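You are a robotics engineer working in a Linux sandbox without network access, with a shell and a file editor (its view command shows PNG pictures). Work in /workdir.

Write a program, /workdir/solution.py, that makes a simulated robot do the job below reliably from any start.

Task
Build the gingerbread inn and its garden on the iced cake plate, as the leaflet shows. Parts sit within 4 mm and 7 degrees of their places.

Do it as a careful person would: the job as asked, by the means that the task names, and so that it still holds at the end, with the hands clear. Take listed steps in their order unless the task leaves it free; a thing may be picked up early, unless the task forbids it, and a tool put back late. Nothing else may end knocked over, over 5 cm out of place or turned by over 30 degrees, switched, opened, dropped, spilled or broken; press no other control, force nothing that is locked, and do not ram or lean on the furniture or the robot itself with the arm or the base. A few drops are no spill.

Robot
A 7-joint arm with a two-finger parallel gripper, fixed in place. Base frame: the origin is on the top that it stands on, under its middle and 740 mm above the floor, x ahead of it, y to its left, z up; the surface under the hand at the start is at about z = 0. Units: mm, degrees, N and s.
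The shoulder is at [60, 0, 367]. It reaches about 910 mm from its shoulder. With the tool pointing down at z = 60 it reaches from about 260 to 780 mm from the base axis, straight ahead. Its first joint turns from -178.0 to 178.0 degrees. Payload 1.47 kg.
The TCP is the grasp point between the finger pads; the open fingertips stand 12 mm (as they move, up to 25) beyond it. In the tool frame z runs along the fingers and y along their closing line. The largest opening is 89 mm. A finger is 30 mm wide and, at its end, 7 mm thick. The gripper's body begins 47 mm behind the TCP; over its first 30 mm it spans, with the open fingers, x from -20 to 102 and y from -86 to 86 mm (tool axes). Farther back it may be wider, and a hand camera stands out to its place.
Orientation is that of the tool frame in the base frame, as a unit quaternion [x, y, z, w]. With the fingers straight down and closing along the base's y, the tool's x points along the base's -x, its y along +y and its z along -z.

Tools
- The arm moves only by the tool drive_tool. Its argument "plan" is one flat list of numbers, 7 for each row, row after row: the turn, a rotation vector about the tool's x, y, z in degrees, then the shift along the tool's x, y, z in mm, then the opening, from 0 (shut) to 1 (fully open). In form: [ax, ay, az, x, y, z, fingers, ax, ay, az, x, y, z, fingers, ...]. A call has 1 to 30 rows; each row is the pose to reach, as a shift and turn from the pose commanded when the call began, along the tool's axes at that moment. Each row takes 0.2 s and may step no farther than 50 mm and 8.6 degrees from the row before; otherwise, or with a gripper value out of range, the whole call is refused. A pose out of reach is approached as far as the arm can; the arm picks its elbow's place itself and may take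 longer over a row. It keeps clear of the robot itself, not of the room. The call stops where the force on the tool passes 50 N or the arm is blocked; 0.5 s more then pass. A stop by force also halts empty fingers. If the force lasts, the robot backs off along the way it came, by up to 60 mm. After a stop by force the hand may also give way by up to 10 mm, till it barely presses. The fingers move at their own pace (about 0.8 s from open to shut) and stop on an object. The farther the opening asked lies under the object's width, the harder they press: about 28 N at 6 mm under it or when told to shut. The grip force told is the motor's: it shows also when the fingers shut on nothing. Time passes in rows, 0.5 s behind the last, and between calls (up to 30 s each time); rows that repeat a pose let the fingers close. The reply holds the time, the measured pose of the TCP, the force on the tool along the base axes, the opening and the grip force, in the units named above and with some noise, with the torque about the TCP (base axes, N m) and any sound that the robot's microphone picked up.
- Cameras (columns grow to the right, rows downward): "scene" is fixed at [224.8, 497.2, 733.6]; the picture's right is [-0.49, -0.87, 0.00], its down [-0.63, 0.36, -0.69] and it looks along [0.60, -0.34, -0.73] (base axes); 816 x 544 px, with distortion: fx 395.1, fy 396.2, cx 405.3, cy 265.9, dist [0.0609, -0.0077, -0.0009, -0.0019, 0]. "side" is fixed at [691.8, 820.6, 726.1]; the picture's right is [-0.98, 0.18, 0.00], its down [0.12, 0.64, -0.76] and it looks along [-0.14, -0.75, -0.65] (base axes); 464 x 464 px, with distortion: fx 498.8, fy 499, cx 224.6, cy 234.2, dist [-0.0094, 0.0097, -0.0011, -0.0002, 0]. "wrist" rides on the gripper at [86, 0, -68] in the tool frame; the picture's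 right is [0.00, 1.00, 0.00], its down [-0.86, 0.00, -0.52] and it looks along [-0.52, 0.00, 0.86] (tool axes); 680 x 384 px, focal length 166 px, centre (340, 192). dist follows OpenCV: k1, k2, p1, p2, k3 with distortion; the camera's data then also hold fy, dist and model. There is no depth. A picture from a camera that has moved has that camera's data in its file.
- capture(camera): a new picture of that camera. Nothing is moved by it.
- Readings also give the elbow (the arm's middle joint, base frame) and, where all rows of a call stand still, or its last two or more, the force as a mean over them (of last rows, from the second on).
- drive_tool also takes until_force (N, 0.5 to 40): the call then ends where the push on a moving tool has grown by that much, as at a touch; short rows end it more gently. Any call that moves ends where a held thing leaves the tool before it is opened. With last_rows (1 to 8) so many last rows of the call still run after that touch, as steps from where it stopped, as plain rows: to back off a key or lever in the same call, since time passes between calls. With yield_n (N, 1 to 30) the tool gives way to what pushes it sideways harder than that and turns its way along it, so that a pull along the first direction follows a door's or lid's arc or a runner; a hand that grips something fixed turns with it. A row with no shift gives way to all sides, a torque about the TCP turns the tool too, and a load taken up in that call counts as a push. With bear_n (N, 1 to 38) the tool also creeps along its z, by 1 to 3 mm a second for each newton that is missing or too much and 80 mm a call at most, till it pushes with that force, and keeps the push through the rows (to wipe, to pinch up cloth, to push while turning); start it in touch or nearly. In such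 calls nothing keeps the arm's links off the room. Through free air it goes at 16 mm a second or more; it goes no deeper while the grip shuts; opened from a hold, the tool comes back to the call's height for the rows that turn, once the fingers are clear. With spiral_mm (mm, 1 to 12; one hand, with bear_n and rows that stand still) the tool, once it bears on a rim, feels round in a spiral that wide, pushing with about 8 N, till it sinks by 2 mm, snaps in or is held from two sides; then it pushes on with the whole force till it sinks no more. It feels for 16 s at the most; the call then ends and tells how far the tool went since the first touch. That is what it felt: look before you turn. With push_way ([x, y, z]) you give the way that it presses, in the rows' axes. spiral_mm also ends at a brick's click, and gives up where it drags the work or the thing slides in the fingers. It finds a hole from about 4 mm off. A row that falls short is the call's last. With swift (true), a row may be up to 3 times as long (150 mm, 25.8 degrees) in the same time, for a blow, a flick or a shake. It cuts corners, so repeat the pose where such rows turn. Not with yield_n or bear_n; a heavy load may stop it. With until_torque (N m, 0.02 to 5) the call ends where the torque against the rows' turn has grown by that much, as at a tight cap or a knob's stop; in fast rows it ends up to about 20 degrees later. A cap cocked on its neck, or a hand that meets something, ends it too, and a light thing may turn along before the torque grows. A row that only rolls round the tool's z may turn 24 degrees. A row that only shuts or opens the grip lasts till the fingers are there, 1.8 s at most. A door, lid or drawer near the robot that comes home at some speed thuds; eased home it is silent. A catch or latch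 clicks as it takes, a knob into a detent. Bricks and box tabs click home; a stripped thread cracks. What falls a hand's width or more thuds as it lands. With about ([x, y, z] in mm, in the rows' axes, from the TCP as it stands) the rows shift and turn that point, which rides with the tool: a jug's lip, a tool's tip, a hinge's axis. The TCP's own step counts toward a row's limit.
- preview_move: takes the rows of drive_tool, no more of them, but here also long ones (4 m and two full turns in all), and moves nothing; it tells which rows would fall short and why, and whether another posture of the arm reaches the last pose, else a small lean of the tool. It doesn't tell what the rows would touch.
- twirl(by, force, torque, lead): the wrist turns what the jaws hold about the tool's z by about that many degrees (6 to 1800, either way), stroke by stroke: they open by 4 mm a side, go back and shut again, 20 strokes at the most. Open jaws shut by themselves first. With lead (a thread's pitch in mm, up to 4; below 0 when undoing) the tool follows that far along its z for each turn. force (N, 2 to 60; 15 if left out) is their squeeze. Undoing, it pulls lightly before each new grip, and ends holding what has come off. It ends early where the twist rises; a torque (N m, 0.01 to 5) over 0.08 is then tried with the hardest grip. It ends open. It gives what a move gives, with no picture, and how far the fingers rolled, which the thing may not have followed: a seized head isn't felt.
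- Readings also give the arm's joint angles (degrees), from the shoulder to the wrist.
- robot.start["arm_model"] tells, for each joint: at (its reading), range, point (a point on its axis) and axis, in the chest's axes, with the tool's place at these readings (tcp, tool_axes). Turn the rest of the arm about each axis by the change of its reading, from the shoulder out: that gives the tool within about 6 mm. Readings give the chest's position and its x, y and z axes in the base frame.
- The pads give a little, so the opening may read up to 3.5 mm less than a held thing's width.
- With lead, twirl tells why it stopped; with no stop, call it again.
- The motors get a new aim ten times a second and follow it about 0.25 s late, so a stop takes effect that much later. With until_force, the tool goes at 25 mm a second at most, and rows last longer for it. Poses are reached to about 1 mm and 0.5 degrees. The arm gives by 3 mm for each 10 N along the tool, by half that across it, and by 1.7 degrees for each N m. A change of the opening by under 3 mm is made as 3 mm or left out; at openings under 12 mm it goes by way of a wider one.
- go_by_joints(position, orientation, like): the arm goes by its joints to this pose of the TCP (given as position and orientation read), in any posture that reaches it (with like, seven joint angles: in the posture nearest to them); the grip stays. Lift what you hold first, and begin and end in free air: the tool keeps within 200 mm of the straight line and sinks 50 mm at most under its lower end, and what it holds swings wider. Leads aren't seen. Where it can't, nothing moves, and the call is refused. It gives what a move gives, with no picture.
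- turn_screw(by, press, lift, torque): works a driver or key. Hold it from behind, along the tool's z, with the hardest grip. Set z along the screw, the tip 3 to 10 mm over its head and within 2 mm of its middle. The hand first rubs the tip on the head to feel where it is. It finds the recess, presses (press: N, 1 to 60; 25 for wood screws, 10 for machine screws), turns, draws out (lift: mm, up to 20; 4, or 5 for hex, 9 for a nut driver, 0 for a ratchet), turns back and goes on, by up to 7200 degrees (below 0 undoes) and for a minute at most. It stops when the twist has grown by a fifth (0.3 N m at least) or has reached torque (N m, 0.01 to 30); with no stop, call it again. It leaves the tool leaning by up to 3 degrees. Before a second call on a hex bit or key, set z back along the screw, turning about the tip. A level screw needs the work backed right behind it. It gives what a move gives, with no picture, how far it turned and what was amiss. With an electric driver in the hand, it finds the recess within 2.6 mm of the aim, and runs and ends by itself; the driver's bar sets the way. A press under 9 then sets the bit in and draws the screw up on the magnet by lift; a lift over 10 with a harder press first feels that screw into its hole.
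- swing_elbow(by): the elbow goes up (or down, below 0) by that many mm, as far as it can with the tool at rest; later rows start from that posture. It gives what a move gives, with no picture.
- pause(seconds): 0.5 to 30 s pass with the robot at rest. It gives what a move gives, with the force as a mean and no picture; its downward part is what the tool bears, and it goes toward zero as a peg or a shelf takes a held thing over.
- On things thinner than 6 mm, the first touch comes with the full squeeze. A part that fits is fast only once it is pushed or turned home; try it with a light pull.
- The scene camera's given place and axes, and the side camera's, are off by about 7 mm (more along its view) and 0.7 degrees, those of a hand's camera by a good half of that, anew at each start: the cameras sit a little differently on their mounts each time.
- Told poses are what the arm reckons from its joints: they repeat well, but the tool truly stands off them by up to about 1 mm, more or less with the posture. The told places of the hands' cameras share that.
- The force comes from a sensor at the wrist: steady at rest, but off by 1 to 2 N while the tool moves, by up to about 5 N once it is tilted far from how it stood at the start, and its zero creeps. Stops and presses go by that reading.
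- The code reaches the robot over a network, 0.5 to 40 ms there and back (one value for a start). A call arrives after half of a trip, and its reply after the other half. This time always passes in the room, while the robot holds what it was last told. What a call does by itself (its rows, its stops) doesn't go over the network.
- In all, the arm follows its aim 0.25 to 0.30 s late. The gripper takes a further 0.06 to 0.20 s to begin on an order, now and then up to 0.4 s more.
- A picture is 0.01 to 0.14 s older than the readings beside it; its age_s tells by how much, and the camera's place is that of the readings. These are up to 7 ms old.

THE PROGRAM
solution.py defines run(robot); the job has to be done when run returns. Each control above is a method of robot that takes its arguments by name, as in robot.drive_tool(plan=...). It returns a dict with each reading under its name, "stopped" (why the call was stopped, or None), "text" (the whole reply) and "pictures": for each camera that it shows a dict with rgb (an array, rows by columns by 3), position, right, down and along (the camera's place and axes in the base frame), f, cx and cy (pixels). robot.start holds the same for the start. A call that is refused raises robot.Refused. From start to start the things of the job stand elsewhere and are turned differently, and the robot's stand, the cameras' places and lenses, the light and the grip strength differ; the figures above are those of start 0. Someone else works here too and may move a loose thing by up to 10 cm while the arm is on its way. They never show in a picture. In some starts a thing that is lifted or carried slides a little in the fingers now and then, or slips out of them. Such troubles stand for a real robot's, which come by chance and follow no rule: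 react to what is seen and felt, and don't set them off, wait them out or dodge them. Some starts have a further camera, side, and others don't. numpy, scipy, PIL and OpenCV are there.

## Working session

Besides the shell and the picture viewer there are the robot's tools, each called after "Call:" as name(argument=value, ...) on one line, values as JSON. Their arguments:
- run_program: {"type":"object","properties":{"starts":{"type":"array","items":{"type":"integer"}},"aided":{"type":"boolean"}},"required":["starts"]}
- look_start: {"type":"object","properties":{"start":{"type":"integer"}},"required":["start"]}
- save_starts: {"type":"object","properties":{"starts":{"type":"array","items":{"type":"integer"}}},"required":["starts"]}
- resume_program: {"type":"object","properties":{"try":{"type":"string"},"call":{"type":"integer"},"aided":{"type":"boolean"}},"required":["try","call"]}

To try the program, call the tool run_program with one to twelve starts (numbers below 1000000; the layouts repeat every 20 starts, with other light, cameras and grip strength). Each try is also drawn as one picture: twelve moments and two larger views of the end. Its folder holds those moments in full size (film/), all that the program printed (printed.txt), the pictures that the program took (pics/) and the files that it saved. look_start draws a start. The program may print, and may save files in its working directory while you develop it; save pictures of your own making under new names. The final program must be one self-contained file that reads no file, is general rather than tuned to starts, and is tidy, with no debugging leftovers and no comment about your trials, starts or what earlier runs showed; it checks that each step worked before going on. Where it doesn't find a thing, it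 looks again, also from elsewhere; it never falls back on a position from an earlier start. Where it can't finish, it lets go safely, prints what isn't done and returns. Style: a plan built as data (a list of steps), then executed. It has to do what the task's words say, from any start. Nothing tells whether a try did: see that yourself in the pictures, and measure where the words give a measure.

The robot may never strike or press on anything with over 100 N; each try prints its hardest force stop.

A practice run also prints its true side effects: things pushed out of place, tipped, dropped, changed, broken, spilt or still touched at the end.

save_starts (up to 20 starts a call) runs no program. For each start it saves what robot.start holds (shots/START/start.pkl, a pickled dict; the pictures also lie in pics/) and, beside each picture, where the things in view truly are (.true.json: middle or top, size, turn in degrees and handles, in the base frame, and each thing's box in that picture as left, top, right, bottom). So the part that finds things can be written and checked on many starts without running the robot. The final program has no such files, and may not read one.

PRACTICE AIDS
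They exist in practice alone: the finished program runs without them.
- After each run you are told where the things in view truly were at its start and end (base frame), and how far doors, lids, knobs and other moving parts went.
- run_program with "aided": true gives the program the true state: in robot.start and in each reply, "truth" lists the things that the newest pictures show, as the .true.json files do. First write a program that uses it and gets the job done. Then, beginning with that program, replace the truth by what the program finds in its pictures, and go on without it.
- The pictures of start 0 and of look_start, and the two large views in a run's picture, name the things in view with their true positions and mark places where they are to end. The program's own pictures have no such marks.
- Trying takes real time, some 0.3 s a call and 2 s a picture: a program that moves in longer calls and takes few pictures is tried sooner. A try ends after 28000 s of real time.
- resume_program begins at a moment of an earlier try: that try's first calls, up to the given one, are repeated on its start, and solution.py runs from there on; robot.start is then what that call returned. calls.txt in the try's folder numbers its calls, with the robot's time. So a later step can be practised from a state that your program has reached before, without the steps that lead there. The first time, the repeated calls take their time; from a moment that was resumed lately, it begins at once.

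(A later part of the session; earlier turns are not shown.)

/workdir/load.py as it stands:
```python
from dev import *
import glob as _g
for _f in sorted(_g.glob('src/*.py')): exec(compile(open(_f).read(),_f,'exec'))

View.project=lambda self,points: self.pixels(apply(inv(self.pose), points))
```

```bash
cd /workdir; cat src/f_job.py
```

```text
# ---------------------------------------------------------------- the job

# How far a frame may be off in a fit: turns about x, y, z in degrees, then shifts along them in mm.
ROUGH = (1e-3, 1e-3, 3.0, 25.0, 25.0, 1e-3)
FLAT = (0.02, 0.02, 3.0, 25.0, 25.0, 0.3)
LEVEL = (1e-3, 1e-3, 0.3, 2.0, 2.0, 0.01)
ARM_ERROR = (0.06, 0.06, 0.06, 0.5, 0.5, 0.5)
MOUNT_ERROR = (0.5, 0.5, 0.5, 4.0, 4.0, 6.0)
STANDING = (0.1, 0.01, 2.0, 3.0, 2.0, 0.01)
LEANING = (0.5, 0.5, 0.5, 0.7, 0.7, 0.7)
ANYHOW = (6.0, 6.0, 6.0, 4.0, 4.0, 4.0)
PLACED = (2.0, 2.0, 2.0, 2.0, 2.0, 2.0)

# The views from which the plate is surveyed: height, roll and lean of the hand.
RING = ((150, -120, 0), (150, -60, 20), (130, 0, 0), (150, 60, 20), (150, 120, 0))

# How high over its place a part first meets its seat, and how much lower it may hang if it has slid.
ENTRY = {"wall": 9, "gable": 62, "roof": 14, "ridge": 6, "split fir": 9, "pointed fir": 77, "gumdrop": 6,
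         "sign": 9, "fence": 9, "stick": 14}
SLIDE = 22.0

# How far short of its goal the hand may stop with the part in its seat, and how many spots it tries.
SEATING = {"gable": (12, 4), "pointed fir": (12, 4), "gumdrop": (1.0, 14), "ridge": (4, 0), "stick": (6, 8)}

# Where a part that stops on its seat's rim is tried next: a sunflower of offsets in mm.
HUNT = [shift(*(0.45 + 0.3 * np.sqrt(n)) * turn("z", 137.5 * n)[:3, 0]) for n in range(1, 17)]

# Which kind of part rests on which, so that the lower one can't be taken out again.
CARRIES = {"wall": "gable", "gable": "roof", "roof": "ridge", "split fir": "pointed fir"}

# The job is given up when the same thing has gone wrong this often at one step.
REPEATS = 8


@dataclasses.dataclass(eq=False)
class Step:
    """One part to be put at its place on the plate, under the leaflet's step of this number."""

    number: int
    kind: str
    stuff: str
    place: np.ndarray

    def takes(self, part):
        return (self.kind, self.stuff) == (part.kind, part.stuff)


class Trouble(Exception):
    """A move or a check that went wrong."""


def expect(worked, otherwise):
    if not worked:
        raise Trouble(otherwise)


def stands(part):
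    return tilt(part.pose) < 2 and abs(part.pose[2, 3] - part.home[2, 3]) < 1


class Builder:
    """Keeps a model of the board, the plate and the parts, corrects it from pictures, and does the plan's steps."""

    def __init__(self, robot, plan):
        self.arm, self.mishaps, self.plan = Arm(robot), (Trouble, robot.Refused), plan
        self.board, self.plate = Frame(np.eye(4)), Frame(np.eye(4))
        self.fixtures = board_solids(self.board) + plate_solids(self.plate)
        self.parts = kit_parts(self.board)
        self.done = {}
        self.located, self.reviewed = False, True
        self.busy, self.held, self.jaws, self.way_out = None, None, None, None
        self.astray, self.missed, self.tried = set(), set(), []
        self.rng = np.random.default_rng(0)

    def steps_left(self):
        return [step for step in self.plan if step not in self.done.values()]

    def loose_parts(self):
        return [p for p in self.parts if p.parent is self.board and p not in self.astray]

    def bodies(self):
        return self.fixtures + [p for p in self.parts if p not in self.astray]

    def obstacles(self, but=None):
        """Points to keep off. A part that has gone astray counts where it was last known till it is looked for."""
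        solids = [b for b in self.fixtures + self.parts if b is not but and b not in self.missed]
        return np.vstack([clouds(solids), surroundings(self.board.pose)])

    # -- moving

    def padded_hand(self, margin):
        """Boxes round the hand, all that its fingers sweep as they open or close, and what it holds."""
        boxes = hand_boxes(max(self.arm.opening, self.arm.width), 0)
        boxes[:, 2], boxes[:, 3] = np.minimum(boxes[:, 2], 0), np.maximum(boxes[:, 3], 0)
        if self.held:
            corners = apply(self.held.local, self.held.shape.points)
            corners = np.vstack([corners, corners - SLIDE * self.arm.tool[2, :3]])
            boxes = np.vstack([boxes, bounds(corners)])
        boxes[:, 6] += margin
        return boxes

    def hop(self, start, goal, boxes, points):
        """The legs of the lowest free way from one pose to another: up, across and down."""
        for height in min(start[2, 3], goal[2, 3]) + np.arange(0, 400, 20):
            way = [within(T, 6) for T in straight(*(raised(T, max(0, height - T[2, 3])) for T in (start, goal)))]
            if all(room_left(T, boxes, nearby(points, T), 1.0) >= 0 for T in way):
                return [straight(start, way[0]), way, straight(way[-1], goal)]
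        raise Trouble("there is no free way")

    def waypoint(self, near):
        """Some pose in the air over the work. An empty hand may lean there; a full one stays over the board."""
        bearing, reach, height = self.rng.uniform((-30, 400, -40), (30, 600, 20))
        roll, side, lean = self.rng.uniform((-110, -90, -40), (110, 90, 75))
        ahead = turn("z", heading(near - SHOULDER) + bearing)
        spot, board = SHOULDER + apply(ahead, (reach, 0, height)), self.board.pose
        if self.held:
            spot, lean = apply(board, np.clip(apply(inv(board), spot), (-330, -170, 0), (330, 70, 260))), 0
        axis = ahead @ turn("z", side) @ turn("y", -max(lean, 0)) @ DOWN
        return posed(spot, axis[:3, 2], roll)

    def route(self, goal, boxes, points):
        """The cost and the legs of a way to the goal. The way decides how the joints end up, so it makes a detour
        where the direct one would twist the arm."""
        arm, routes, halfway = self.arm, [], (self.arm.tool + goal)[:3, 3] / 2
        for count in [0] + [1] * 12 + [2] * 30:
            stops = [arm.tool] + [cleared(self.waypoint(halfway), boxes, points, 30) for _ in range(count)] + [goal]
            legs = [leg for A, B in zip(stops, stops[1:]) for leg in self.hop(A, B, boxes, points)]
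            routes.append((arm.linkage.twist(arm.joints, sum(legs, [])) + 1.5 * count, legs))
            if min(cost for cost, _ in routes) < 3 + len(routes) ** 2 / 12:
                break
        return min(routes, key=lambda route: route[0])

    def untwist(self, boxes, points):
        """Goes up, and then by the joints to the arm's usual posture, on a short way that leaves ample room."""
        arm, ways = self.arm, []
        arm.rise(330)
        usual = np.array([heading(arm.tool[:3, 3] - SHOULDER), 0, 0, 90, 0, 90, 0])
        for via in arm.joints + (usual - arm.joints) * self.rng.random((100, 7)):
            path = np.vstack([np.linspace(arm.joints, via, 13)[1:], np.linspace(via, usual, 13)[1:]])
            tools = np.array([arm.linkage.chain(joints)[0] for joints in path])
            if all(room_left(T, boxes, nearby(points, T, 400), 51.0) >= min(10 * n, 50) for n, T in enumerate(tools)):
                ways.append((norm(np.diff(tools[:, :3, 3], axis=0), axis=1).sum(), path[3::4]))
        expect(ways and all(map(arm.take_posture, min(ways, key=lambda way: way[0])[1])), "the arm stays twisted")

    def travel(self, goal):
        """Takes the hand and what it holds to the goal, over whatever stands between."""
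        self.come_out()
        boxes, points = self.padded_hand(15), thinned(self.obstacles(self.held), 7.0)
        cost, legs = self.route(goal, boxes, points)
        if cost > (60 if self.held else 25):
            self.untwist(boxes, points)
            cost, legs = self.route(goal, boxes, points)
        self.check(self.arm.follow(legs), "a move was cut short")

    def come_out(self):
        """Takes the hand gently back out from between the parts."""
        goal, self.way_out = self.way_out, None
        if goal is not None:
            self.check(self.arm.move(within(goal, 1), pace=9), "the hand didn't come up freely")

    def holds(self):
        return abs(self.arm.width - self.jaws.width + 1) < 2.8 and self.arm.squeeze > 0.6

    def check(self, worked, otherwise):
        """Makes sure after a move that the hand still has what it held, and that the move worked."""
        if self.held:
            expect(self.holds(), f"the {self.held.name} has left the fingers")
        expect(worked, otherwise)

    # -- looking

    def find_work(self):
        """Finds board and plate: from the first pictures, or else from a sweep high over the table."""
        arm = self.arm
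        views = [View(p, arm.mount if name == "wrist" else None) for name, p in arm.robot.start["pictures"].items()]
        for bearing in (None, 0, 50, 0, -50):
            if bearing is not None:
                self.come_out()
                arm.rise(430)
                arm.follow([straight(arm.aim, posed(apply(turn("z", bearing), (500, 0, 430)), -UP, 0))])
                views = [arm.look(), arm.look("scene")]
            score, pose = find_board(views)
            self.located = score > 0.3 and self.survey(pose)
            if self.located:
                return
        raise Trouble("the board with the plate wasn't found")

    def survey(self, pose):
        """Finds board and plate near a pose, and how the hand camera truly sits, from a ring of views."""
        arm = self.arm
        self.board.local = self.plate.local = pose

        def view_from(height, roll, lean):
            T = self.plate.pose @ shift(0, -30, height) @ turn("x", lean)
            return self.view_from(posed(T[:3, 3], -T[:3, 2], roll))

        views = [view_from(260, 0, 0)]
        adjust(views, self.bodies(), {self.board: ROUGH, self.plate: ROUGH}, (16, 10, 5))
        views += [view_from(*where) for where in RING]
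        loose = {self.plate: FLAT, arm.mount: MOUNT_ERROR, **{view.carrier: ARM_ERROR for view in views}}
        found, expected = adjust(views, self.bodies(), loose, (16, 8, 4, 2, 2))[self.plate]
        adjust(views, self.bodies(), {self.board: ROUGH}, (12, 6, 3, 2))
        return found > max(300, 0.7 * expected)

    def view_from(self, goal):
        """A picture from the goal, or from as little above it as leaves room."""
        self.come_out()
        if not self.held:
            self.arm.opening = OPEN
        self.travel(cleared(goal, self.padded_hand(17), thinned(self.obstacles(self.held), 7.0), 15))
        return self.arm.look()

    def look_round(self, spot, height):
        rolls = np.array([100, 0, -100]) * (1 if roll_of(self.arm.tool) > 0 else -1) + self.rng.uniform(-15, 15)
        return [self.view_from(posed(np.r_[spot[:2], height], -UP, roll)) for roll in rolls]

    def look_closely(self, part):
        return self.look_round(part.centre, apply(part.pose, part.shape.points)[:, 2].max() + 45)

    def recognise(self, part, views):
        """Puts the part where the views show it, other than on the leaflet. False if they don't."""
        bodies, was = self.bodies() + [part], part.local
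        for bold in (False, False, True):
            pose = locate(views, part, bodies, self.board.pose, self.rng, bold)
            if pose is None:
                continue
            part.put(pose, self.board)
            found, expected = adjust(views, bodies, {part: STANDING if stands(part) else ANYHOW}, (6, 4, 3, 2, 2))[part]
            if found > max(20, 0.62 * expected) and apply(part.local, part.middle)[1] < LEAFLET_Y:
                part.put(right_way_up(part), self.board)
                return True
        part.local = was
        return False

    def search(self, part):
        """Looks for a part where it was last known, then all over and round the board, and has a close look at it.
        A part that turns out to sit at its place counts as put there."""
        last = part.centre
        spots = apply(self.board.pose, [(x, y, 0) for x in (-300, 0, 300) for y in (-170, 50)])
        for spot in [last] + sorted(spots, key=lambda s: norm(s - last)):
            if self.recognise(part, self.look_round(spot, 185)):
                self.missed.discard(part)
                views = self.look_closely(part)
                if self.recognise(part, views):
                    break
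        else:
            self.missed.add(part)
            return
        self.astray.remove(part)
        for step in self.steps_left():
            off = apply(self.plate.pose @ step.place, part.middle) - part.centre
            if step.takes(part) and norm(off) < 4 and self.sits(part, step.place, views):
                self.done[part] = step

    def doubt(self, part):
        """Notes that a part may not be where the model has it."""
        part.put(part.pose, self.board)
        self.astray.add(part)
        self.done.pop(part, None)

    def fit_plate(self):
        found, expected = adjust([self.arm.look()], self.bodies(), {self.plate: LEVEL}, (5, 2, 2))[self.plate]
        self.located = found > 0.5 * expected - 10
        expect(self.located, "the plate isn't where it was")

    def sits(self, part, place, views, least=0):
        """Whether the views show the part at its place, by so many edge points; the model then has it there."""
        was = part.local, part.parent
        part.local, part.parent = place, self.plate
        share = presence(views, self.bodies()).get(part, 1.0)
        found, expected = adjust(views, self.bodies(), {self.plate: LEVEL, part: PLACED}, (5, 3, 2))[part]
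        mm, degrees = apart(part.local @ shift(*part.middle), place @ shift(*part.middle))
        part.local = place
        if share > 0.3 and found >= max(0.35 * expected - 3, least) and mm < 5 and degrees < 6:
            return True
        part.local, part.parent = was
        return False

    def confirm(self, part, views):
        """Whether a part sits where it was put, by the views or else by a closer look."""
        place = part.local
        return self.sits(part, place, views, 8) or self.sits(part, place, self.look_round(part.pose[:3, 3], 0))

    def review(self):
        """Looks over the parts on the plate that carry no others. One that has left its place is due again."""
        views = self.look_round(apply(self.plate.pose, (0, -70, 0)), 200) if self.done else []
        for part in reversed(list(self.done)):
            carries = any(p.kind == CARRIES.get(part.kind) and norm(p.centre - part.centre) < 150 for p in self.done)
            if not carries and not self.confirm(part, views):
                self.doubt(part)
                raise Trouble(f"the {part.name} has left its place")
        self.reviewed = True

    # -- handling a part

    def choose(self, step, later):
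        """The part for this step and its grip; of two like parts, the one that leaves the other a good grip."""
        def best(part, place, second):
            return choose_grip(part.kind, part.pose, self.plate.pose @ place, self.obstacles(part), second)

        free = [p for p in self.loose_parts() if step.takes(p) and stands(p)]
        options = []
        for part in free:
            grip = best(part, step.place, any(map(step.takes, self.done)))
            others = zip([p for p in free if p is not part], [s for s in later if s.takes(part)])
            rest = [best(p, s.place, True) for p, s in others]
            if grip:
                options.append((grip.cost + sum(g.cost if g else 100 for g in rest), part, grip))
        return min(options, key=lambda option: option[0], default=[None] * 3)[1:]

    def sight(self, part):
        """Corrects the part's pose from just over it, and makes sure that its neighbours are there. A flat part that
        stands is then seen edge on, which tells little of where it is along its length."""
        views, was = [self.arm.look()], part.local
        found, expected = adjust(views, self.bodies(), {part: STANDING if stands(part) else LEANING}, (6, 3, 2))[part]
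        shares = presence(views, self.bodies())
        gone = [p for p in self.loose_parts() if shares.get(p, 1) < 0.25]
        for p in gone:
            self.doubt(p)
        expect(not gone and found >= 0.45 * expected and apart(was, part.local)[0] < 5, "a part isn't where it was")
        if part.kind in OUTLINES and stands(part):
            part.local = was @ from_six(to_six(inv(was) @ part.local) * (1, 1, 1, 0.35, 1, 1))

    def pick(self, part, grip):
        """Has a look at the part, goes down over it by feel, grips it and lifts it clear. A pointed fir that is held
        off its middle can topple the split one, so it is first looked at from the sides too."""
        arm, spin, (width, wide, _) = self.arm, inv(part.pose) @ grip.source, grip.jaws
        if part.kind == "pointed fir" and stands(part):
            adjust(self.look_closely(part), self.bodies(), {part: STANDING}, (6, 3, 2))
        goal = part.pose @ spin @ grip.tool
        way = (drawn_out(goal, 1) - goal)[:3, 3]
        tips = apply(goal, [(x, 0, fingertip(wide)) for x in (-15, 15)])
        depth = min(60, (apply(part.pose, part.shape.points) @ way).max() - (tips @ way).min())
        self.come_out()
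        arm.opening = max(50.0, wide) if stands(part) else wide
        self.travel(within(drawn_out(goal, depth + 25), 3))
        self.busy, self.jaws = part, grip.jaws
        self.sight(part)

        goal = part.pose @ spin @ grip.tool
        arm.opening, self.way_out = wide, drawn_out(goal, max(depth + 6, 35))
        expect(arm.move(drawn_out(goal, depth + 6)) and (arm.feel(goal, 5, pace=4) or arm.over(goal) < 1.5),
               "the fingers met something")
        if part.stuff == "fir":
            arm.pinch(width, 0 if width == WIDTHS[part.kind] else 1.5)
        else:
            arm.fingers(width - (3.0 if part.kind == "gumdrop" else 4.5))
        if not self.holds():
            arm.fingers(wide)
            raise Trouble(f"the fingers didn't close on the {part.name}")
        if stands(part) and (part.kind == "gumdrop" or apart(part.local, part.home)[0] < 3):
            part.home = part.local
        centred = from_six(to_six(inv(arm.tool) @ goal) * (0, 1, 0, 1, 0, 1))
        part.local, part.parent, self.held = centred @ inv(grip.tool), arm.hand, part
        self.lift_clear()

    def lift_clear(self):
        """Lifts the part that has just been gripped. From under the eaves it is first drawn out sideways."""
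        aside = from_under_eaves(clouds([self.held]), self.plate.pose)
        if 0 < norm(aside) < 45 and any(p.kind == "roof" for p in self.done):
            low, self.way_out = drawn_out(self.arm.aim, 10), shift(*aside) @ self.way_out
            self.check(self.arm.follow([[low], [shift(*aside) @ low]], pace=3), "the hand didn't come out freely")
        self.come_out()

    def seat(self, goal, slack, offsets):
        """Lowers the held part by feel. Where it stops on a rim, it tries the offsets round the spot where it has
        come lowest. True once it is within slack of the goal."""
        arm, soft = self.arm, self.held.kind == "gumdrop"
        force, pace = (2.0, 1.0) if soft else (4.0, 2.0)
        least, deepest = np.inf, goal
        for n, offset in enumerate([np.eye(4)] + offsets):
            aim = offset @ deepest
            if n:
                arm.drive([raised(arm.aim, 2.5)] + [raised(aim, arm.over(goal) + 2.5)] * 3)
            arm.feel(aim, force, pace)
            if arm.over(goal) > 2.5 and n == 0 and not soft and self.holds():
                arm.settle()
            expect(self.holds(), f"the {self.held.name} has left the fingers")
            if arm.over(goal) < slack:
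                return True
            if arm.over(goal) < least - 0.5:
                least, deepest = arm.over(goal), aim
        return False

    def let_go(self, local, parent, way_out):
        part, self.held = self.held, None
        part.local, part.parent, self.way_out = local, parent, way_out
        self.arm.fingers(self.jaws.ajar)
        self.come_out()

    def put(self, step, grip):
        """Carries the held part to its place, checks the plate there twice, seats the part and lets go. A roof
        rests on the lower finger, which leaves straight up the slope so as not to drag it along the ridge."""
        arm, part, entry = self.arm, self.held, ENTRY[step.kind]
        place, second = inv(self.plate.pose) @ grip.place, any(map(step.takes, self.done))

        def goal():
            return let_go_at(part.kind, self.plate.pose @ place, inv(part.local), second) @ inv(part.local)

        def check(worked):
            self.check(worked, f"the {part.name} didn't go home")

        self.travel(within(raised(goal(), entry + SLIDE + 4), 3))
        self.fit_plate()
        self.way_out = raised(goal(), entry + SLIDE + 4)
        check(arm.feel(raised(goal(), entry + 4), 4, pace=5))
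        self.fit_plate()
        if part.kind == "roof":
            check(arm.move(backed(raised(goal(), entry + 3), 3), until_force=4))
            check(arm.feel(raised(backed(goal(), 3), 3), 4))
            arm.feel(backed(goal(), 3), 4)
            arm.feel(goal(), 4, pace=1)
            check(apart(arm.tool, goal())[0] < 4)
        else:
            check(arm.move(raised(goal(), entry + 3), rest=1))
            if entry > 40:
                arm.feel(raised(goal(), entry / 2 + 5), 4, pace=4)
            slack, tries = SEATING.get(part.kind, (4, 4))
            check(self.seat(goal(), slack, HUNT[:tries]))
        away = 45 * part.pose[:3, 2] if part.kind == "roof" else 55 * UP
        self.let_go(place, self.plate, shift(*away) @ arm.aim)

    def rests(self, part):
        others = clouds([p for p in self.parts if p is not part and p not in self.missed])
        fixtures = clouds([b for b in self.fixtures if b.name != "board"])
        return free_rests(part, others, fixtures, self.board.pose, self.rng)

    def set_down(self, grip=None):
        """Sets the held part down on the board, where it can be gripped afresh, and sees how it has come to rest.
        A part that has slid in the fingers stops early, so it is let go where it comes lowest."""
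        arm, part, board = self.arm, self.held, self.board.pose
        grip = grip or best_rest([Grip(0, None, None, inv(part.local), self.jaws)], sum(self.rests(part), []),
                                 nearby(self.obstacles(part), board, 700))
        expect(grip, f"there is nowhere to set the {part.name} down")
        goal = grip.place @ inv(part.local)
        above = within(raised(goal, 20 + SLIDE), 1)
        self.travel(above)
        self.busy, self.way_out = part, above
        self.seat(goal, 3, [T @ T @ T for T in HUNT[:12]] + [np.eye(4)])
        self.let_go(inv(board) @ grip.place, self.board, backed(arm.aim, 50))
        self.doubt(part)
        self.search(part)

    def stand_up(self, part, away_from=None):
        """Takes a part as best it can and sets it down better, or away from another part. False if it can't."""
        upright, anyhow = self.rests(part)
        if away_from:
            upright, anyhow = [(cost, T) for cost, T in upright if norm(T[:3, 3] - away_from.centre) > 150], []
        points = self.obstacles(part)
        grip = choose_rescue(part.kind, part.pose, upright, anyhow, points, self.board.pose, self.rng, self.tried)
        if grip:
            self.tried.append(grip.source @ grip.tool)
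            self.pick(part, grip)
            self.set_down(grip)
        return bool(grip)

    def make_room(self, part):
        """Takes the nearest loose neighbour away from a part that the fingers can't get at."""
        gaps = {p: norm(p.centre - part.centre) for p in self.loose_parts() if p is not part}
        return any(self.stand_up(p, part) for p in sorted(gaps, key=gaps.get) if gaps[p] < 130)

    # -- the steps

    def regroup(self):
        """Makes sure of the work. After a mishap it empties the hand, finds what has gone astray, looks over what
        is built and stands up what has fallen, the topmost first."""
        if self.held and not self.holds():
            self.doubt(self.held)
            self.held, self.way_out = None, raised(self.arm.aim, 50)
        if not self.located:
            self.find_work()
        if self.held:
            self.set_down()
        for part in self.parts:
            if part in self.astray - self.missed:
                self.search(part)
        if not self.reviewed:
            self.review()
        for _ in range(4):
            fallen = [p for p in self.loose_parts() if not stands(p)]
            if not any(map(self.stand_up, sorted(fallen, key=lambda p: -p.centre[2]))):
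                break

    def do(self, step, later):
        """Does one step and checks that it has worked."""
        part, grip = self.choose(step, later)
        if not grip:
            for part in filter(step.takes, self.parts):
                if part in self.missed:
                    self.search(part)
                elif part not in self.done and (self.stand_up(part) or self.make_room(part)):
                    break
            raise Trouble(f"no {step.kind} stood where the fingers could take it")
        self.pick(part, grip)
        self.put(step, grip)
        expect(self.confirm(part, [self.arm.look()]), f"the {part.name} doesn't sit at its place")
        self.done[part], self.busy = step, None
        self.reviewed = bool(later)

    def execute(self):
        """Does the first step that is left, again and again, till all are done and a last look has found them so."""
        hindrances = collections.Counter()
        while (self.steps_left() or not self.reviewed) and max(hindrances.values(), default=0) < REPEATS:
            try:
                self.regroup()
                steps = self.steps_left()
                if steps:
                    self.do(steps[0], steps[1:])
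            except self.mishaps as mishap:
                print(f"With {len(self.done)} of {len(self.plan)} parts in place: {mishap}.")
                hindrances[len(self.done), str(mishap)] += 1
                if self.busy and not self.held:
                    self.doubt(self.busy)
                self.busy, self.reviewed = None, False

    def withdraw(self):
        """Sets down whatever is still held and leaves the hand high over the plate."""
        for _ in range(3):
            try:
                if self.held and self.holds():
                    self.set_down()
                self.held = None
                if self.located:
                    self.travel(within(posed(apply(self.plate.pose, (0, -60, 300)), -UP, 0), 15))
                return
            except self.mishaps as mishap:
                print(f"The hand isn't clear of the work: {mishap}.")


def run(robot):
    plan = [Step(number, kind, stuff, place) for number, kind, stuff, places in LEAFLET for place in places]
    builder = Builder(robot, plan)
    builder.execute()
    builder.withdraw()
    if builder.steps_left():
        print("Not done:", ", ".join(f"{step.kind} (step {step.number})" for step in builder.steps_left()))
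```

```bash
cd /workdir; cat src/c_vis.py; cat rp.py
```

```text
# ---------------------------------------------------------------- pictures

# Each stuff's colour as log(red / green), log(blue / green) and a scaled log of its brightness.
COLOURS = {
    "board": (-0.25, -0.09, 0.0), "icing": (0.02, -0.06, 0.2), "wood": (0.24, -0.4, 0.11),
    "path": (0.31, -0.45, 0.08), "biscuit": (0.55, -0.55, -0.17), "fir": (-0.44, -0.66, -0.2),
    "mint": (0.06, -0.1, 0.18), "red": (1.2, -0.17, -0.06), "yellow": (0.28, -1.45, -0.02),
    "purple": (0.58, 0.62, -0.01), "orange": (0.7, -0.95, -0.02), "finger": (0.02, -0.06, -0.45),
    "stripe": (0.55, -0.15, 0.05), "other": (0.1, -0.15, 0.2),
}
TRIMS = {"biscuit": "icing", "fir": "icing", "mint": "stripe"}
STUFFS = list(COLOURS)
PALETTE = np.array([COLOURS[s] for s in STUFFS])


def tints(rgb):
    log = np.log(np.maximum(rgb, 0) + 8.0)
    return np.stack([log[..., 0] - log[..., 1], log[..., 2] - log[..., 1], 0.1 * log.sum(-1) - 1.4], -1)


class View:
    """A picture with its camera. A hand camera sits on a mount, which rides on the tool as it then stood."""

    def __init__(self, picture, mount=None, opening=OPEN):
        self.rgb = np.asarray(picture["rgb"], np.float32)[..., :3]
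        self.size = self.rgb.shape[1::-1]
        self.focal = np.array([picture["f"], picture.get("fy", picture["f"])], float)
        self.centre = np.array([picture["cx"], picture["cy"]], float) - 0.5
        self.dist = np.array(picture["dist"], float) if picture.get("dist") is not None else None
        told = shift(*picture["position"])
        told[:3, :3] = Rotation.from_matrix(np.array([picture[k] for k in ("right", "down", "along")]).T).as_matrix()
        self.carrier = Frame(told @ inv(MOUNT) if mount else told)
        self.mount = mount or Frame(np.eye(4))
        self.hand = hand_solids(self.carrier, opening) if mount else []
        grid = np.dstack(np.meshgrid(np.arange(self.size[0]), np.arange(self.size[1]))).astype(np.float32)
        self.rays = ((grid - self.centre) / self.focal).astype(np.float32)
        if self.dist is not None:
            goal = self.rays.copy()
            for _ in range(6):
                self.rays += goal - self.bend(self.rays)

    @property
    def pose(self):
        """The camera's frame: right, down and along."""
        return self.carrier.pose @ self.mount.pose

    def bend(self, q):
        """The lens's distortion."""
        k1, k2, p1, p2, k3 = self.dist
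        x, y = q[..., 0], q[..., 1]
        r2 = np.minimum(x * x + y * y, 2.5)
        gain = 1 + r2 * (k1 + r2 * (k2 + r2 * k3))
        return np.stack([x * gain + 2 * p1 * x * y + p2 * (r2 + 2 * x * x),
                         y * gain + p1 * (r2 + 2 * y * y) + 2 * p2 * x * y], -1)

    def pixels(self, points):
        """Pixels of points given in the camera's frame."""
        q = points[..., :2] / np.maximum(points[..., 2:], 1e-3)
        return (q if self.dist is None else self.bend(q)) * self.focal + self.centre

    def inside(self, uv, margin=1):
        return ((uv >= margin) & (uv <= np.array(self.size) - 1 - margin)).all(-1)

    def sample(self, uv, image=None):
        flat = uv.reshape(-1, uv.shape[-2], 2).astype(np.float32)
        image = self.rgb if image is None else image
        out = cv2.remap(image, flat, None, cv2.INTER_LINEAR, borderMode=cv2.BORDER_REPLICATE)
        return out.reshape(uv.shape[:-1] + image.shape[2:])

    def clip(self, polygon):
        """The part of a polygon (camera's frame) that lies in the picture's pyramid."""
        wide, high = 1.05 * np.array(self.size) / 2 / self.focal + 0.05
        for plane in ((1, 0, wide), (-1, 0, wide), (0, 1, high), (0, -1, high)):
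            side = polygon @ plane
            if (side > 0).all():
                continue
            kept = []
            for i in range(len(polygon)):
                if side[i - 1] * side[i] < 0:
                    kept.append(polygon[i - 1] + (polygon[i] - polygon[i - 1]) * side[i - 1] / (side[i - 1] - side[i]))
                if side[i] > 0:
                    kept.append(polygon[i])
            if len(kept) < 3:
                return None
            polygon = np.array(kept)
        return polygon

    def draw(self, bodies):
        """For each pixel the number of the body that shows there (or -1), and 1 / depth."""
        label = np.full(self.size[::-1], -1, np.int16)
        near = np.zeros(self.size[::-1], np.float32)
        back = inv(self.pose)
        for number, body in enumerate(bodies):
            T, shape = back @ body.pose, body.shape
            points = apply(T, shape.points)
            uv = self.pixels(points)
            seen = self.inside(uv, -10) & (points[:, 2] > 1)
            if not seen.any() and (points[:, 2].max() < 1 or np.ptp(shape.points, axis=0).max() < 70):
                continue
            normals = shape.normals @ T[:3, :3].T
            reach = (normals * apply(T, shape.anchors)).sum(1)
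            for k in np.flatnonzero(reach < -1e-3):
                face = shape.faces[k]
                corners = uv[face]
                if not seen[face].all() or (self.dist is not None and np.ptp(corners, axis=0).max() > 120):
                    polygon = self.clip(points[face])
                    if polygon is None:
                        continue
                    polygon = np.linspace(polygon, np.roll(polygon, -1, 0), 6, False, axis=1).reshape(-1, 3)
                    corners = self.pixels(polygon)
                x0, y0 = np.maximum(corners.min(0).astype(int), 0)
                x1, y1 = np.minimum(corners.max(0).astype(int) + 2, self.size)
                if x1 <= x0 or y1 <= y0:
                    continue
                mask = np.zeros((y1 - y0, x1 - x0), np.uint8)
                cv2.fillPoly(mask, [np.rint((corners - (x0, y0)) * 16).astype(np.int32)], 1, cv2.LINE_8, 4)
                n = normals[k] / reach[k]
                depth = np.minimum(self.rays[y0:y1, x0:x1] @ n[:2].astype(np.float32) + n[2],
                                   1 / max(points[face, 2].min(), 1))
                front = (mask > 0) & (depth > near[y0:y1, x0:x1])
                near[y0:y1, x0:x1][front] = depth[front]
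                label[y0:y1, x0:x1][front] = number
        return label, near


def lookup(image, uv):
    x = np.clip(np.rint(uv[..., 0]).astype(int), 0, image.shape[1] - 1)
    y = np.clip(np.rint(uv[..., 1]).astype(int), 0, image.shape[0] - 1)
    return image[y, x]


class Edges:
    """Points on a body's visible edges in one view, each with the edge that the picture shows near it."""

    def __init__(self, view, bodies, number, drawn, reach, creases=False, spacing=3.0):
        self.view, self.body = view, bodies[number]
        self.expected = 0
        if self.lay_out(bodies, number, drawn, creases, spacing):
            self.search(reach)
        else:
            self.points, self.plain = np.zeros((0, 3)), np.zeros(0, bool)
            self.seen = self.out = np.zeros((0, 2))

    def lay_out(self, bodies, number, drawn, creases, spacing):
        """Strews points along the edges that should show. An edge is plain where its two sides are of one colour.
        Edges with nothing known behind them count only for a part off the board, which may have no others."""
        view, shape = self.view, self.body.shape
        label, near = drawn
        T = inv(view.pose) @ self.body.pose
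        eye = inv(T)[:3, 3]
        facing = (shape.normals * (eye - shape.anchors)).sum(1) > 0
        left, right = facing[shape.edges[:, 2]], facing[shape.edges[:, 3]]
        chosen = (left != right) | (left & right & shape.creased & creases)
        edges, rim, left = shape.edges[chosen], (left != right)[chosen], left[chosen]
        ends = np.where(left[:, None], edges[:, :2], edges[:, 1::-1])
        a, b = shape.points[ends[:, 0]], shape.points[ends[:, 1]]
        pa, pb = apply(T, a), apply(T, b)
        length = np.minimum(norm(view.pixels(pa) - view.pixels(pb), axis=1), 500)
        counts = (length / spacing + 0.7).astype(int)
        which = np.repeat(np.arange(len(edges)), counts)
        if not len(which):
            return False
        share = (np.arange(len(which)) - (np.cumsum(counts) - counts)[which] + 0.5) / counts[which]
        seen = pa[which] + (pb - pa)[which] * share[:, None]
        uv = view.pixels(seen)
        along = view.pixels(seen + 1e-3 * (pb - pa)[which]) - uv
        along /= np.maximum(norm(along, axis=1), 1e-9)[:, None]
        out = np.c_[-along[:, 1], along[:, 0]]
        keep = view.inside(uv, 5) & (seen[:, 2] > 15)
        keep &= (lookup(label, uv - 1.5 * out) == number) & (lookup(label, uv - 0.4 * out) == number)
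        beyond = lookup(label, uv + 2 * out)
        farthest = np.minimum(lookup(near, uv + 1.5 * out), lookup(near, uv))
        keep &= farthest * (0.975 * seen[:, 2] - 1) < 1
        stuffs = np.array([STUFFS.index(b.stuff) for b in bodies] + [-1])
        keep &= stuffs[beyond] == stuffs[lookup(label, uv + 3.2 * out)]
        keep &= (stuffs[beyond] != STUFFS.index("other")) & ((beyond >= 0) | off_board(self.body))
        behind = np.where(beyond[:, None] >= 0, PALETTE[stuffs[beyond]], tints(lookup(view.rgb, uv + 6 * out)))
        self.step = behind - PALETTE[stuffs[number]]
        self.plain = norm(self.step, axis=1) < 0.2
        keep &= np.where(self.plain, creases, rim[which])
        self.points = (a[which] + (b - a)[which] * share[:, None])[keep]
        self.uv, self.out, self.step, self.plain = uv[keep], out[keep], self.step[keep], self.plain[keep]
        self.expected = int((~self.plain).sum())
        return keep.any()

    def search(self, reach):
        """Finds the colour step by its hue, then places it to a fraction of a pixel by its steepest rise."""
        view, rows = self.view, np.arange(len(self.points))
        along = self.out[:, ::-1] * (1, -1)

        def profiles(middle, offsets):
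            line = middle[:, None] + offsets[:, None] * self.out[:, None]
            return sum(view.sample(line + k * along[:, None]) for k in (-1, 0, 1)) / 3

        offsets = np.arange(-reach - 1.5, reach + 1.6, 0.5)
        tint = tints(profiles(self.uv, offsets))
        change = tint[:, 6:] - tint[:, :-6]
        size = np.maximum(norm(self.step, axis=1), 0.2)[:, None]
        rise = (change * self.step[:, None]).sum(-1) / size
        astray = np.sqrt(np.maximum((change ** 2).sum(-1) - rise ** 2, 0))
        score = (np.minimum(rise, 1.3 * size) - 0.4 * astray) / size
        best = np.argmax(score * (1 - 0.3 * (offsets[3:-3] / reach) ** 2), 1)
        found = self.plain | (score[rows, best] > 0.3)
        middle = self.uv + np.where(self.plain, 0, offsets[3:-3][best])[:, None] * self.out

        offsets = np.arange(-2.5, 2.51, 0.25)
        line = profiles(middle, offsets)
        contrast = line[:, -4:].mean(1) - line[:, :4].mean(1)
        size = np.maximum(norm(contrast, axis=1), 1e-6)
        level = (line * contrast[:, None]).sum(-1) / size[:, None]
        slope = level[:, 4:] - level[:, :-4]
        peak = 2 + np.argmax(slope[:, 2:-2], 1)
        top = slope[rows, peak]
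        weight = np.maximum(slope - 0.4 * top[:, None], 0) * (abs(np.arange(slope.shape[1]) - peak[:, None]) <= 4)
        place = (weight * offsets[2:-2]).sum(1) / np.maximum(weight.sum(1), 1e-6)
        found &= top > np.where(self.plain, 9, 5)
        self.seen = (middle + place[:, None] * self.out)[found]
        self.points, self.out, self.plain = self.points[found], self.out[found], self.plain[found]


class Marks:
    """The edge points of several bodies in one view, taken together in the frame that they ride on."""

    def __init__(self, view, frame, edges):
        self.view, self.frame = view, frame
        self.points = np.vstack([apply(inv(frame.pose) @ e.body.pose, e.points) for e in edges])
        self.seen, self.out = np.vstack([e.seen for e in edges]), np.vstack([e.out for e in edges])
        self.plain = np.concatenate([e.plain for e in edges])
        self.expected = sum(e.expected for e in edges)

    def misfit(self):
        """Pixels from each edge point to the edge seen."""
        uv = self.view.pixels(apply(inv(self.view.pose) @ self.frame.pose, self.points))
        return ((uv - self.seen) * self.out).sum(1)

    def hits(self):
        return int((abs(self.misfit()[~self.plain]) < 1.2).sum())


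def solve(misfit, spread, start, tolerance, rounds=3):
    """Robust least squares. misfit(x) is in pixels; spread is how far each x is expected to lie from 0."""
    x = np.array(start, float)
    for _ in range(rounds):
        r = misfit(x)
        J = np.array([(misfit(x + 1e-3 * e) - r) / 1e-3 for e in np.eye(len(x))]).T
        dx = np.zeros(len(x))
        for _ in range(8):
            w = 1 / (1 + ((r + J @ dx) / tolerance) ** 2) ** 2 / (1.5 * tolerance) ** 2
            H = J.T @ (J * w[:, None]) + np.diag(spread ** -2)
            dx = -np.linalg.solve(H, J.T @ (w * r) + x / spread ** 2)
        x += dx
        if abs(dx).max() < 0.05:
            break
    return x


def adjust(views, bodies, loose, reaches):
    """Moves the loose frames, each within its six spreads, till the bodies on them cover their edges in the
    views. reaches are the search widths of the rounds, in pixels. Gives each frame's edge points found
    and expected."""
    frames, spread = list(loose), np.concatenate(list(loose.values())).astype(float)
    starts = [f.local for f in frames]

    def settle(x):
        for n, frame in enumerate(frames):
            frame.local = starts[n] @ from_six(x[6 * n:6 * n + 6])

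    def misfit(x):
        settle(x)
        return np.concatenate([m.misfit() for m in marks] + [np.zeros(1)])

    x = np.zeros(len(spread))
    for reach in reaches:
        marks = []
        for view in views:
            shown = bodies + view.hand
            drawn = view.draw(shown)
            found = collections.defaultdict(list)
            for number in np.unique(drawn[0][drawn[0] >= 0]):
                body = shown[number]
                alone = body in loose or (isinstance(body, Part) and body.local is not body.home)
                frame = body if alone else body.parent
                if frame in loose and body.name not in ("table", "hand") and body.stuff != "other":
                    found[frame].append(Edges(view, shown, number, drawn, reach, creases=reach <= 2))
            marks += [Marks(view, frame, edges) for frame, edges in found.items()]
        x = solve(misfit, spread, x, max(0.7, reach / 3))
        settle(x)
    return {f: (sum(m.hits() for m in marks if m.frame is f), sum(m.expected for m in marks if m.frame is f))
            for f in frames}


def map_of(views, grid, mark):
    """Lays the views over a grid of points; mark turns tints into values. Gives their mean and where it holds."""
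    total, count = 0.0, 0.0
    for view in views:
        points = apply(inv(view.pose), grid)
        uv = view.pixels(points)
        seen = view.inside(uv) & (points[..., 2] > 0.3 * norm(points, axis=-1))
        if view.hand:
            seen &= lookup(view.draw(view.hand)[0], uv) < 0
        total = total + mark(tints(view.sample(uv, cv2.GaussianBlur(view.rgb, (0, 0), 1.0)))) * seen
        count = count + seen
    return (total / np.maximum(count, 1)).astype(np.float32), count > 0


def best_match(values, corner, step, pattern, radius, yaws):
    """Slides and turns pattern(x, y) over a map. Gives the best score (1 at most) and the pose in the plane."""
    half = int(radius / step) + 1
    x, y = np.meshgrid(*[np.arange(-half, half + 1) * step] * 2)
    padded = cv2.copyMakeBorder(values, half, half, half, half, cv2.BORDER_CONSTANT)
    best = (-np.inf, None)
    for yaw in yaws:
        c, s = np.cos(np.radians(yaw)), np.sin(np.radians(yaw))
        template = pattern(c * x + s * y, c * y - s * x).astype(np.float32)
        _, score, _, (i, j) = cv2.minMaxLoc(cv2.matchTemplate(padded, template, cv2.TM_CCORR))
        if score / abs(template).sum() > best[0]:
            best = (score / abs(template).sum(), shift(corner[0] + i * step, corner[1] + j * step) @ turn("z", yaw))
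    return best


def find_board(views):
    """The teal board with the white plate in it, anywhere on the table: a score and its pose."""
    step = 6.0
    x, y = np.meshgrid(np.arange(-500, 1100, step), np.arange(-1000, 1000, step))

    def teal(tint):
        return np.where(abs(tint[..., 1]) < 0.4, np.clip(-8 * tint[..., 0] - 0.8, -1, 1), -1)

    def pattern(x, y):
        def on(x1, y0, y1):
            return (abs(x) < x1) & (y > y0) & (y < y1)
        return np.select([on(160, -112, 112), on(390, -210, 119.5), on(430, -250, 160)], [-1, 1, -1], 0)

    values = map_of(views, np.dstack([x, y, np.full(x.shape, BOARD_TOP + 4)]), teal)[0]
    yaw = heading(best_match(values, (x.min(), y.min()), step, pattern, 500, range(0, 360, 6))[1][:, 0])
    return best_match(values, (x.min(), y.min()), step, pattern, 500, yaw + np.arange(-5, 5.1, 1))
from load import *
import sys
class FakeRobot:
    Refused=KeyError
    def __init__(s): s.start=start(0)
def frames(b): return dict(board=b.board, plate=b.plate, mount=b.arm.mount, hand=b.arm.hand, **{f"{p.name}#{i}": p for i, p in enumerate(b.parts)})
class Run:
    def __init__(s,name):
        s.dir=sorted(glob.glob(f'runs/{name}*'))[0];s.adj=pickle.load(open(s.dir+'/adj.pkl','rb')) if os.path.exists(s.dir+'/adj.pkl') else []
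        calls=[int(l.split()[0]) for l in open(s.dir+'/calls.txt') if 'capture' in l]
        pics=[p for p in sorted(glob.glob(s.dir+'/pics/*.png'),key=lambda p:int(os.path.basename(p).split('_')[0])) if not os.path.basename(p).startswith('000')]
        s.pics=dict(zip(calls,pics));s.b=Builder(FakeRobot(),[]);s.F=frames(s.b)
    def set(s,state):
        for k,(L,par) in state.items(): s.F[k].local=L.copy();s.F[k].parent=s.F[par] if par else None
    def view(s,call,cam='wrist',opening=OPEN):
        return View(loadpic(s.pics[call] if call else s.dir+f'/pics/000_{cam}.png'),s.b.arm.mount if cam=='wrist' else None,opening)
    def load(s,n,when='after'):
        a=s.adj[n];s.set(a[when]);V=[]
        for (call,cam,op,car),car2 in zip(a['views'],a['carriers']):
            v=s.view(call,cam,op);v.carrier.local=(car if when=='before' else car2).copy();V.append(v)
        return V
def overlay(v,B,k=2,gain=1.0,reach=2,crop=None,hand=True):
    B=B+v.hand;dr=v.draw(B);im=cv2.resize(np.clip(v.rgb*gain,0,255).astype(np.uint8),None,fx=k,fy=k,interpolation=cv2.INTER_CUBIC)
    for i in np.unique(dr[0][dr[0]>=0]):
        b=B[i]
        if b.name=='table' or b.stuff=='other' or (b.name=='hand' and not hand):continue
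        e=Edges.__new__(Edges);e.view=v;e.body=b
        if e.lay_out(B,i,dr,True,3.):
            for u in e.uv: cv2.circle(im,(int((u[0]+.5)*k),int((u[1]+.5)*k)),k//4,(255,0,255) if b.stuff in('icing','mint','red') else (0,255,255),-1)
    if crop: im=im[crop[1]*k:crop[3]*k,crop[0]*k:crop[2]*k]
    return im
if __name__=='__main__':
    R=Run(sys.argv[1]);ims=[]
    for n in sys.argv[2:]:
        for v in R.load(int(n)): ims.append(overlay(v,R.b.bodies(),crop=(100,0,580,330)))
    save(grid(ims,2))
```

```bash
cd /workdir; export OMP_NUM_THREADS=1; python3 rp.py 034_start207 35 84; cat mk.sh; cat dev.py
```

```text
#!/bin/bash
cd /workdir
if [ "$1" = final ]; then cat src/*.py > solution.py; else cat src/*.py dbg.py $1 > solution.py; fi
python3 -m py_compile solution.py && wc -l solution.py
import json,glob,pickle,os,numpy as np,cv2
from PIL import Image
from scipy.spatial.transform import Rotation as Rot
np.set_printoptions(precision=2,suppress=True,linewidth=170)
STARTS=[s for s in range(20) if s!=9]
def start(s): return pickle.load(open(f'shots/{s}/start.pkl','rb'))
def things(s):
    ths={}
    for f in glob.glob(f'shots/{s}/pics/*.true.json'):
        for th in json.load(open(f))['things']: ths[(th['name'],tuple(th['centre']))]=th
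    return list(ths.values())
def Tz(x,y,a,z=0):
    T=np.eye(4);T[:3,:3]=Rot.from_euler('z',a,degrees=True).as_matrix();T[:3,3]=x,y,z;return T
def plateT(s):
    pl=[t for t in things(s) if 'plate' in t['name']][0]
    return Tz(*pl['centre'][:2],pl['yaw'])
def ap(T,p): return np.asarray(p,float)@T[:3,:3].T+T[:3,3]
def proj(c,P):
    P=np.asarray(P,float)-c['position'];R=np.array([c['right'],c['down'],c['along']])
    q=P@R.T;x=q[...,0]/q[...,2];y=q[...,1]/q[...,2]
    if 'dist' in c:
        k1,k2,p1,p2,k3=c['dist'];r2=x*x+y*y;g=1+r2*(k1+r2*(k2+r2*k3))
        x,y=x*g+2*p1*x*y+p2*(r2+2*x*x),y*g+p1*(r2+2*y*y)+2*p2*x*y
    return np.stack([c['f']*x+c['cx'],c.get('fy',c['f'])*y+c['cy']],-1)
def loadpic(p):
    c=json.load(open(p[:-4]+'.json'));c['rgb']=np.array(Image.open(p).convert('RGB'))
    for k in('position','right','down','along'):c[k]=np.array(c[k])
    return c
def ortho(c,T,o,u,v,w,h,res,interp=cv2.INTER_CUBIC):
    U,V=np.meshgrid((np.arange(int(w/res))+.5)*res,(np.arange(int(h/res))+.5)*res)
    P=np.array(o,float)+U[...,None]*np.array(u,float)+V[...,None]*np.array(v,float)
    m=(proj(c,ap(T,P))-0.5).astype(np.float32)
    return cv2.remap(c['rgb'],m[...,0],m[...,1],interp)
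def save(im,n='a'): Image.fromarray(np.clip(im,0,255).astype(np.uint8)).save(f'v/{n}.png')
def grid(ims,n):
    h=max(i.shape[0] for i in ims);w=max(i.shape[1] for i in ims)
    G=np.zeros((h*((len(ims)+n-1)//n),w*n,3),np.uint8)
    for k,i in enumerate(ims):G[k//n*h:k//n*h+i.shape[0],k%n*w:k%n*w+i.shape[1]]=i
    return G
def og(c,o,u,v,w,h,res,step=10,T=np.eye(4),gain=1.):
    im=np.clip(ortho(c,T,o,u,v,w,h,res)*float(gain),0,255).astype(np.uint8)
    iu=int(np.argmax(np.abs(u)));iv=int(np.argmax(np.abs(v)))
    for a in range(int(np.ceil(min(o[iu],o[iu]+w*u[iu])/step))*step,int(max(o[iu],o[iu]+w*u[iu]))+1,step):
        X=int(round((a-o[iu])/u[iu]/res-.5))
        cv2.putText(im,str(a),(X-10,11),0,.38,(255,255,0),1)
        for b in range(int(np.ceil(min(o[iv],o[iv]+h*v[iv])/step))*step,int(max(o[iv],o[iv]+h*v[iv]))+1,step):
            Y=int(round((b-o[iv])/v[iv]/res-.5));cv2.drawMarker(im,(X,Y),(0,255,255),cv2.MARKER_CROSS,5,1)
            if X<step/res: cv2.putText(im,str(b),(0,Y+4),0,.38,(255,255,0),1)
    return im
def cal():
    C=pickle.load(open('cal_003_start8.pkl','rb'));Ti=np.linalg.inv(Tz(0.3,-.9,-.35))
    for c in C:
        c['position']=ap(Ti,c['position'])
        for k in('right','down','along'):c[k]=Ti[:3,:3]@c[k]
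    return C
```

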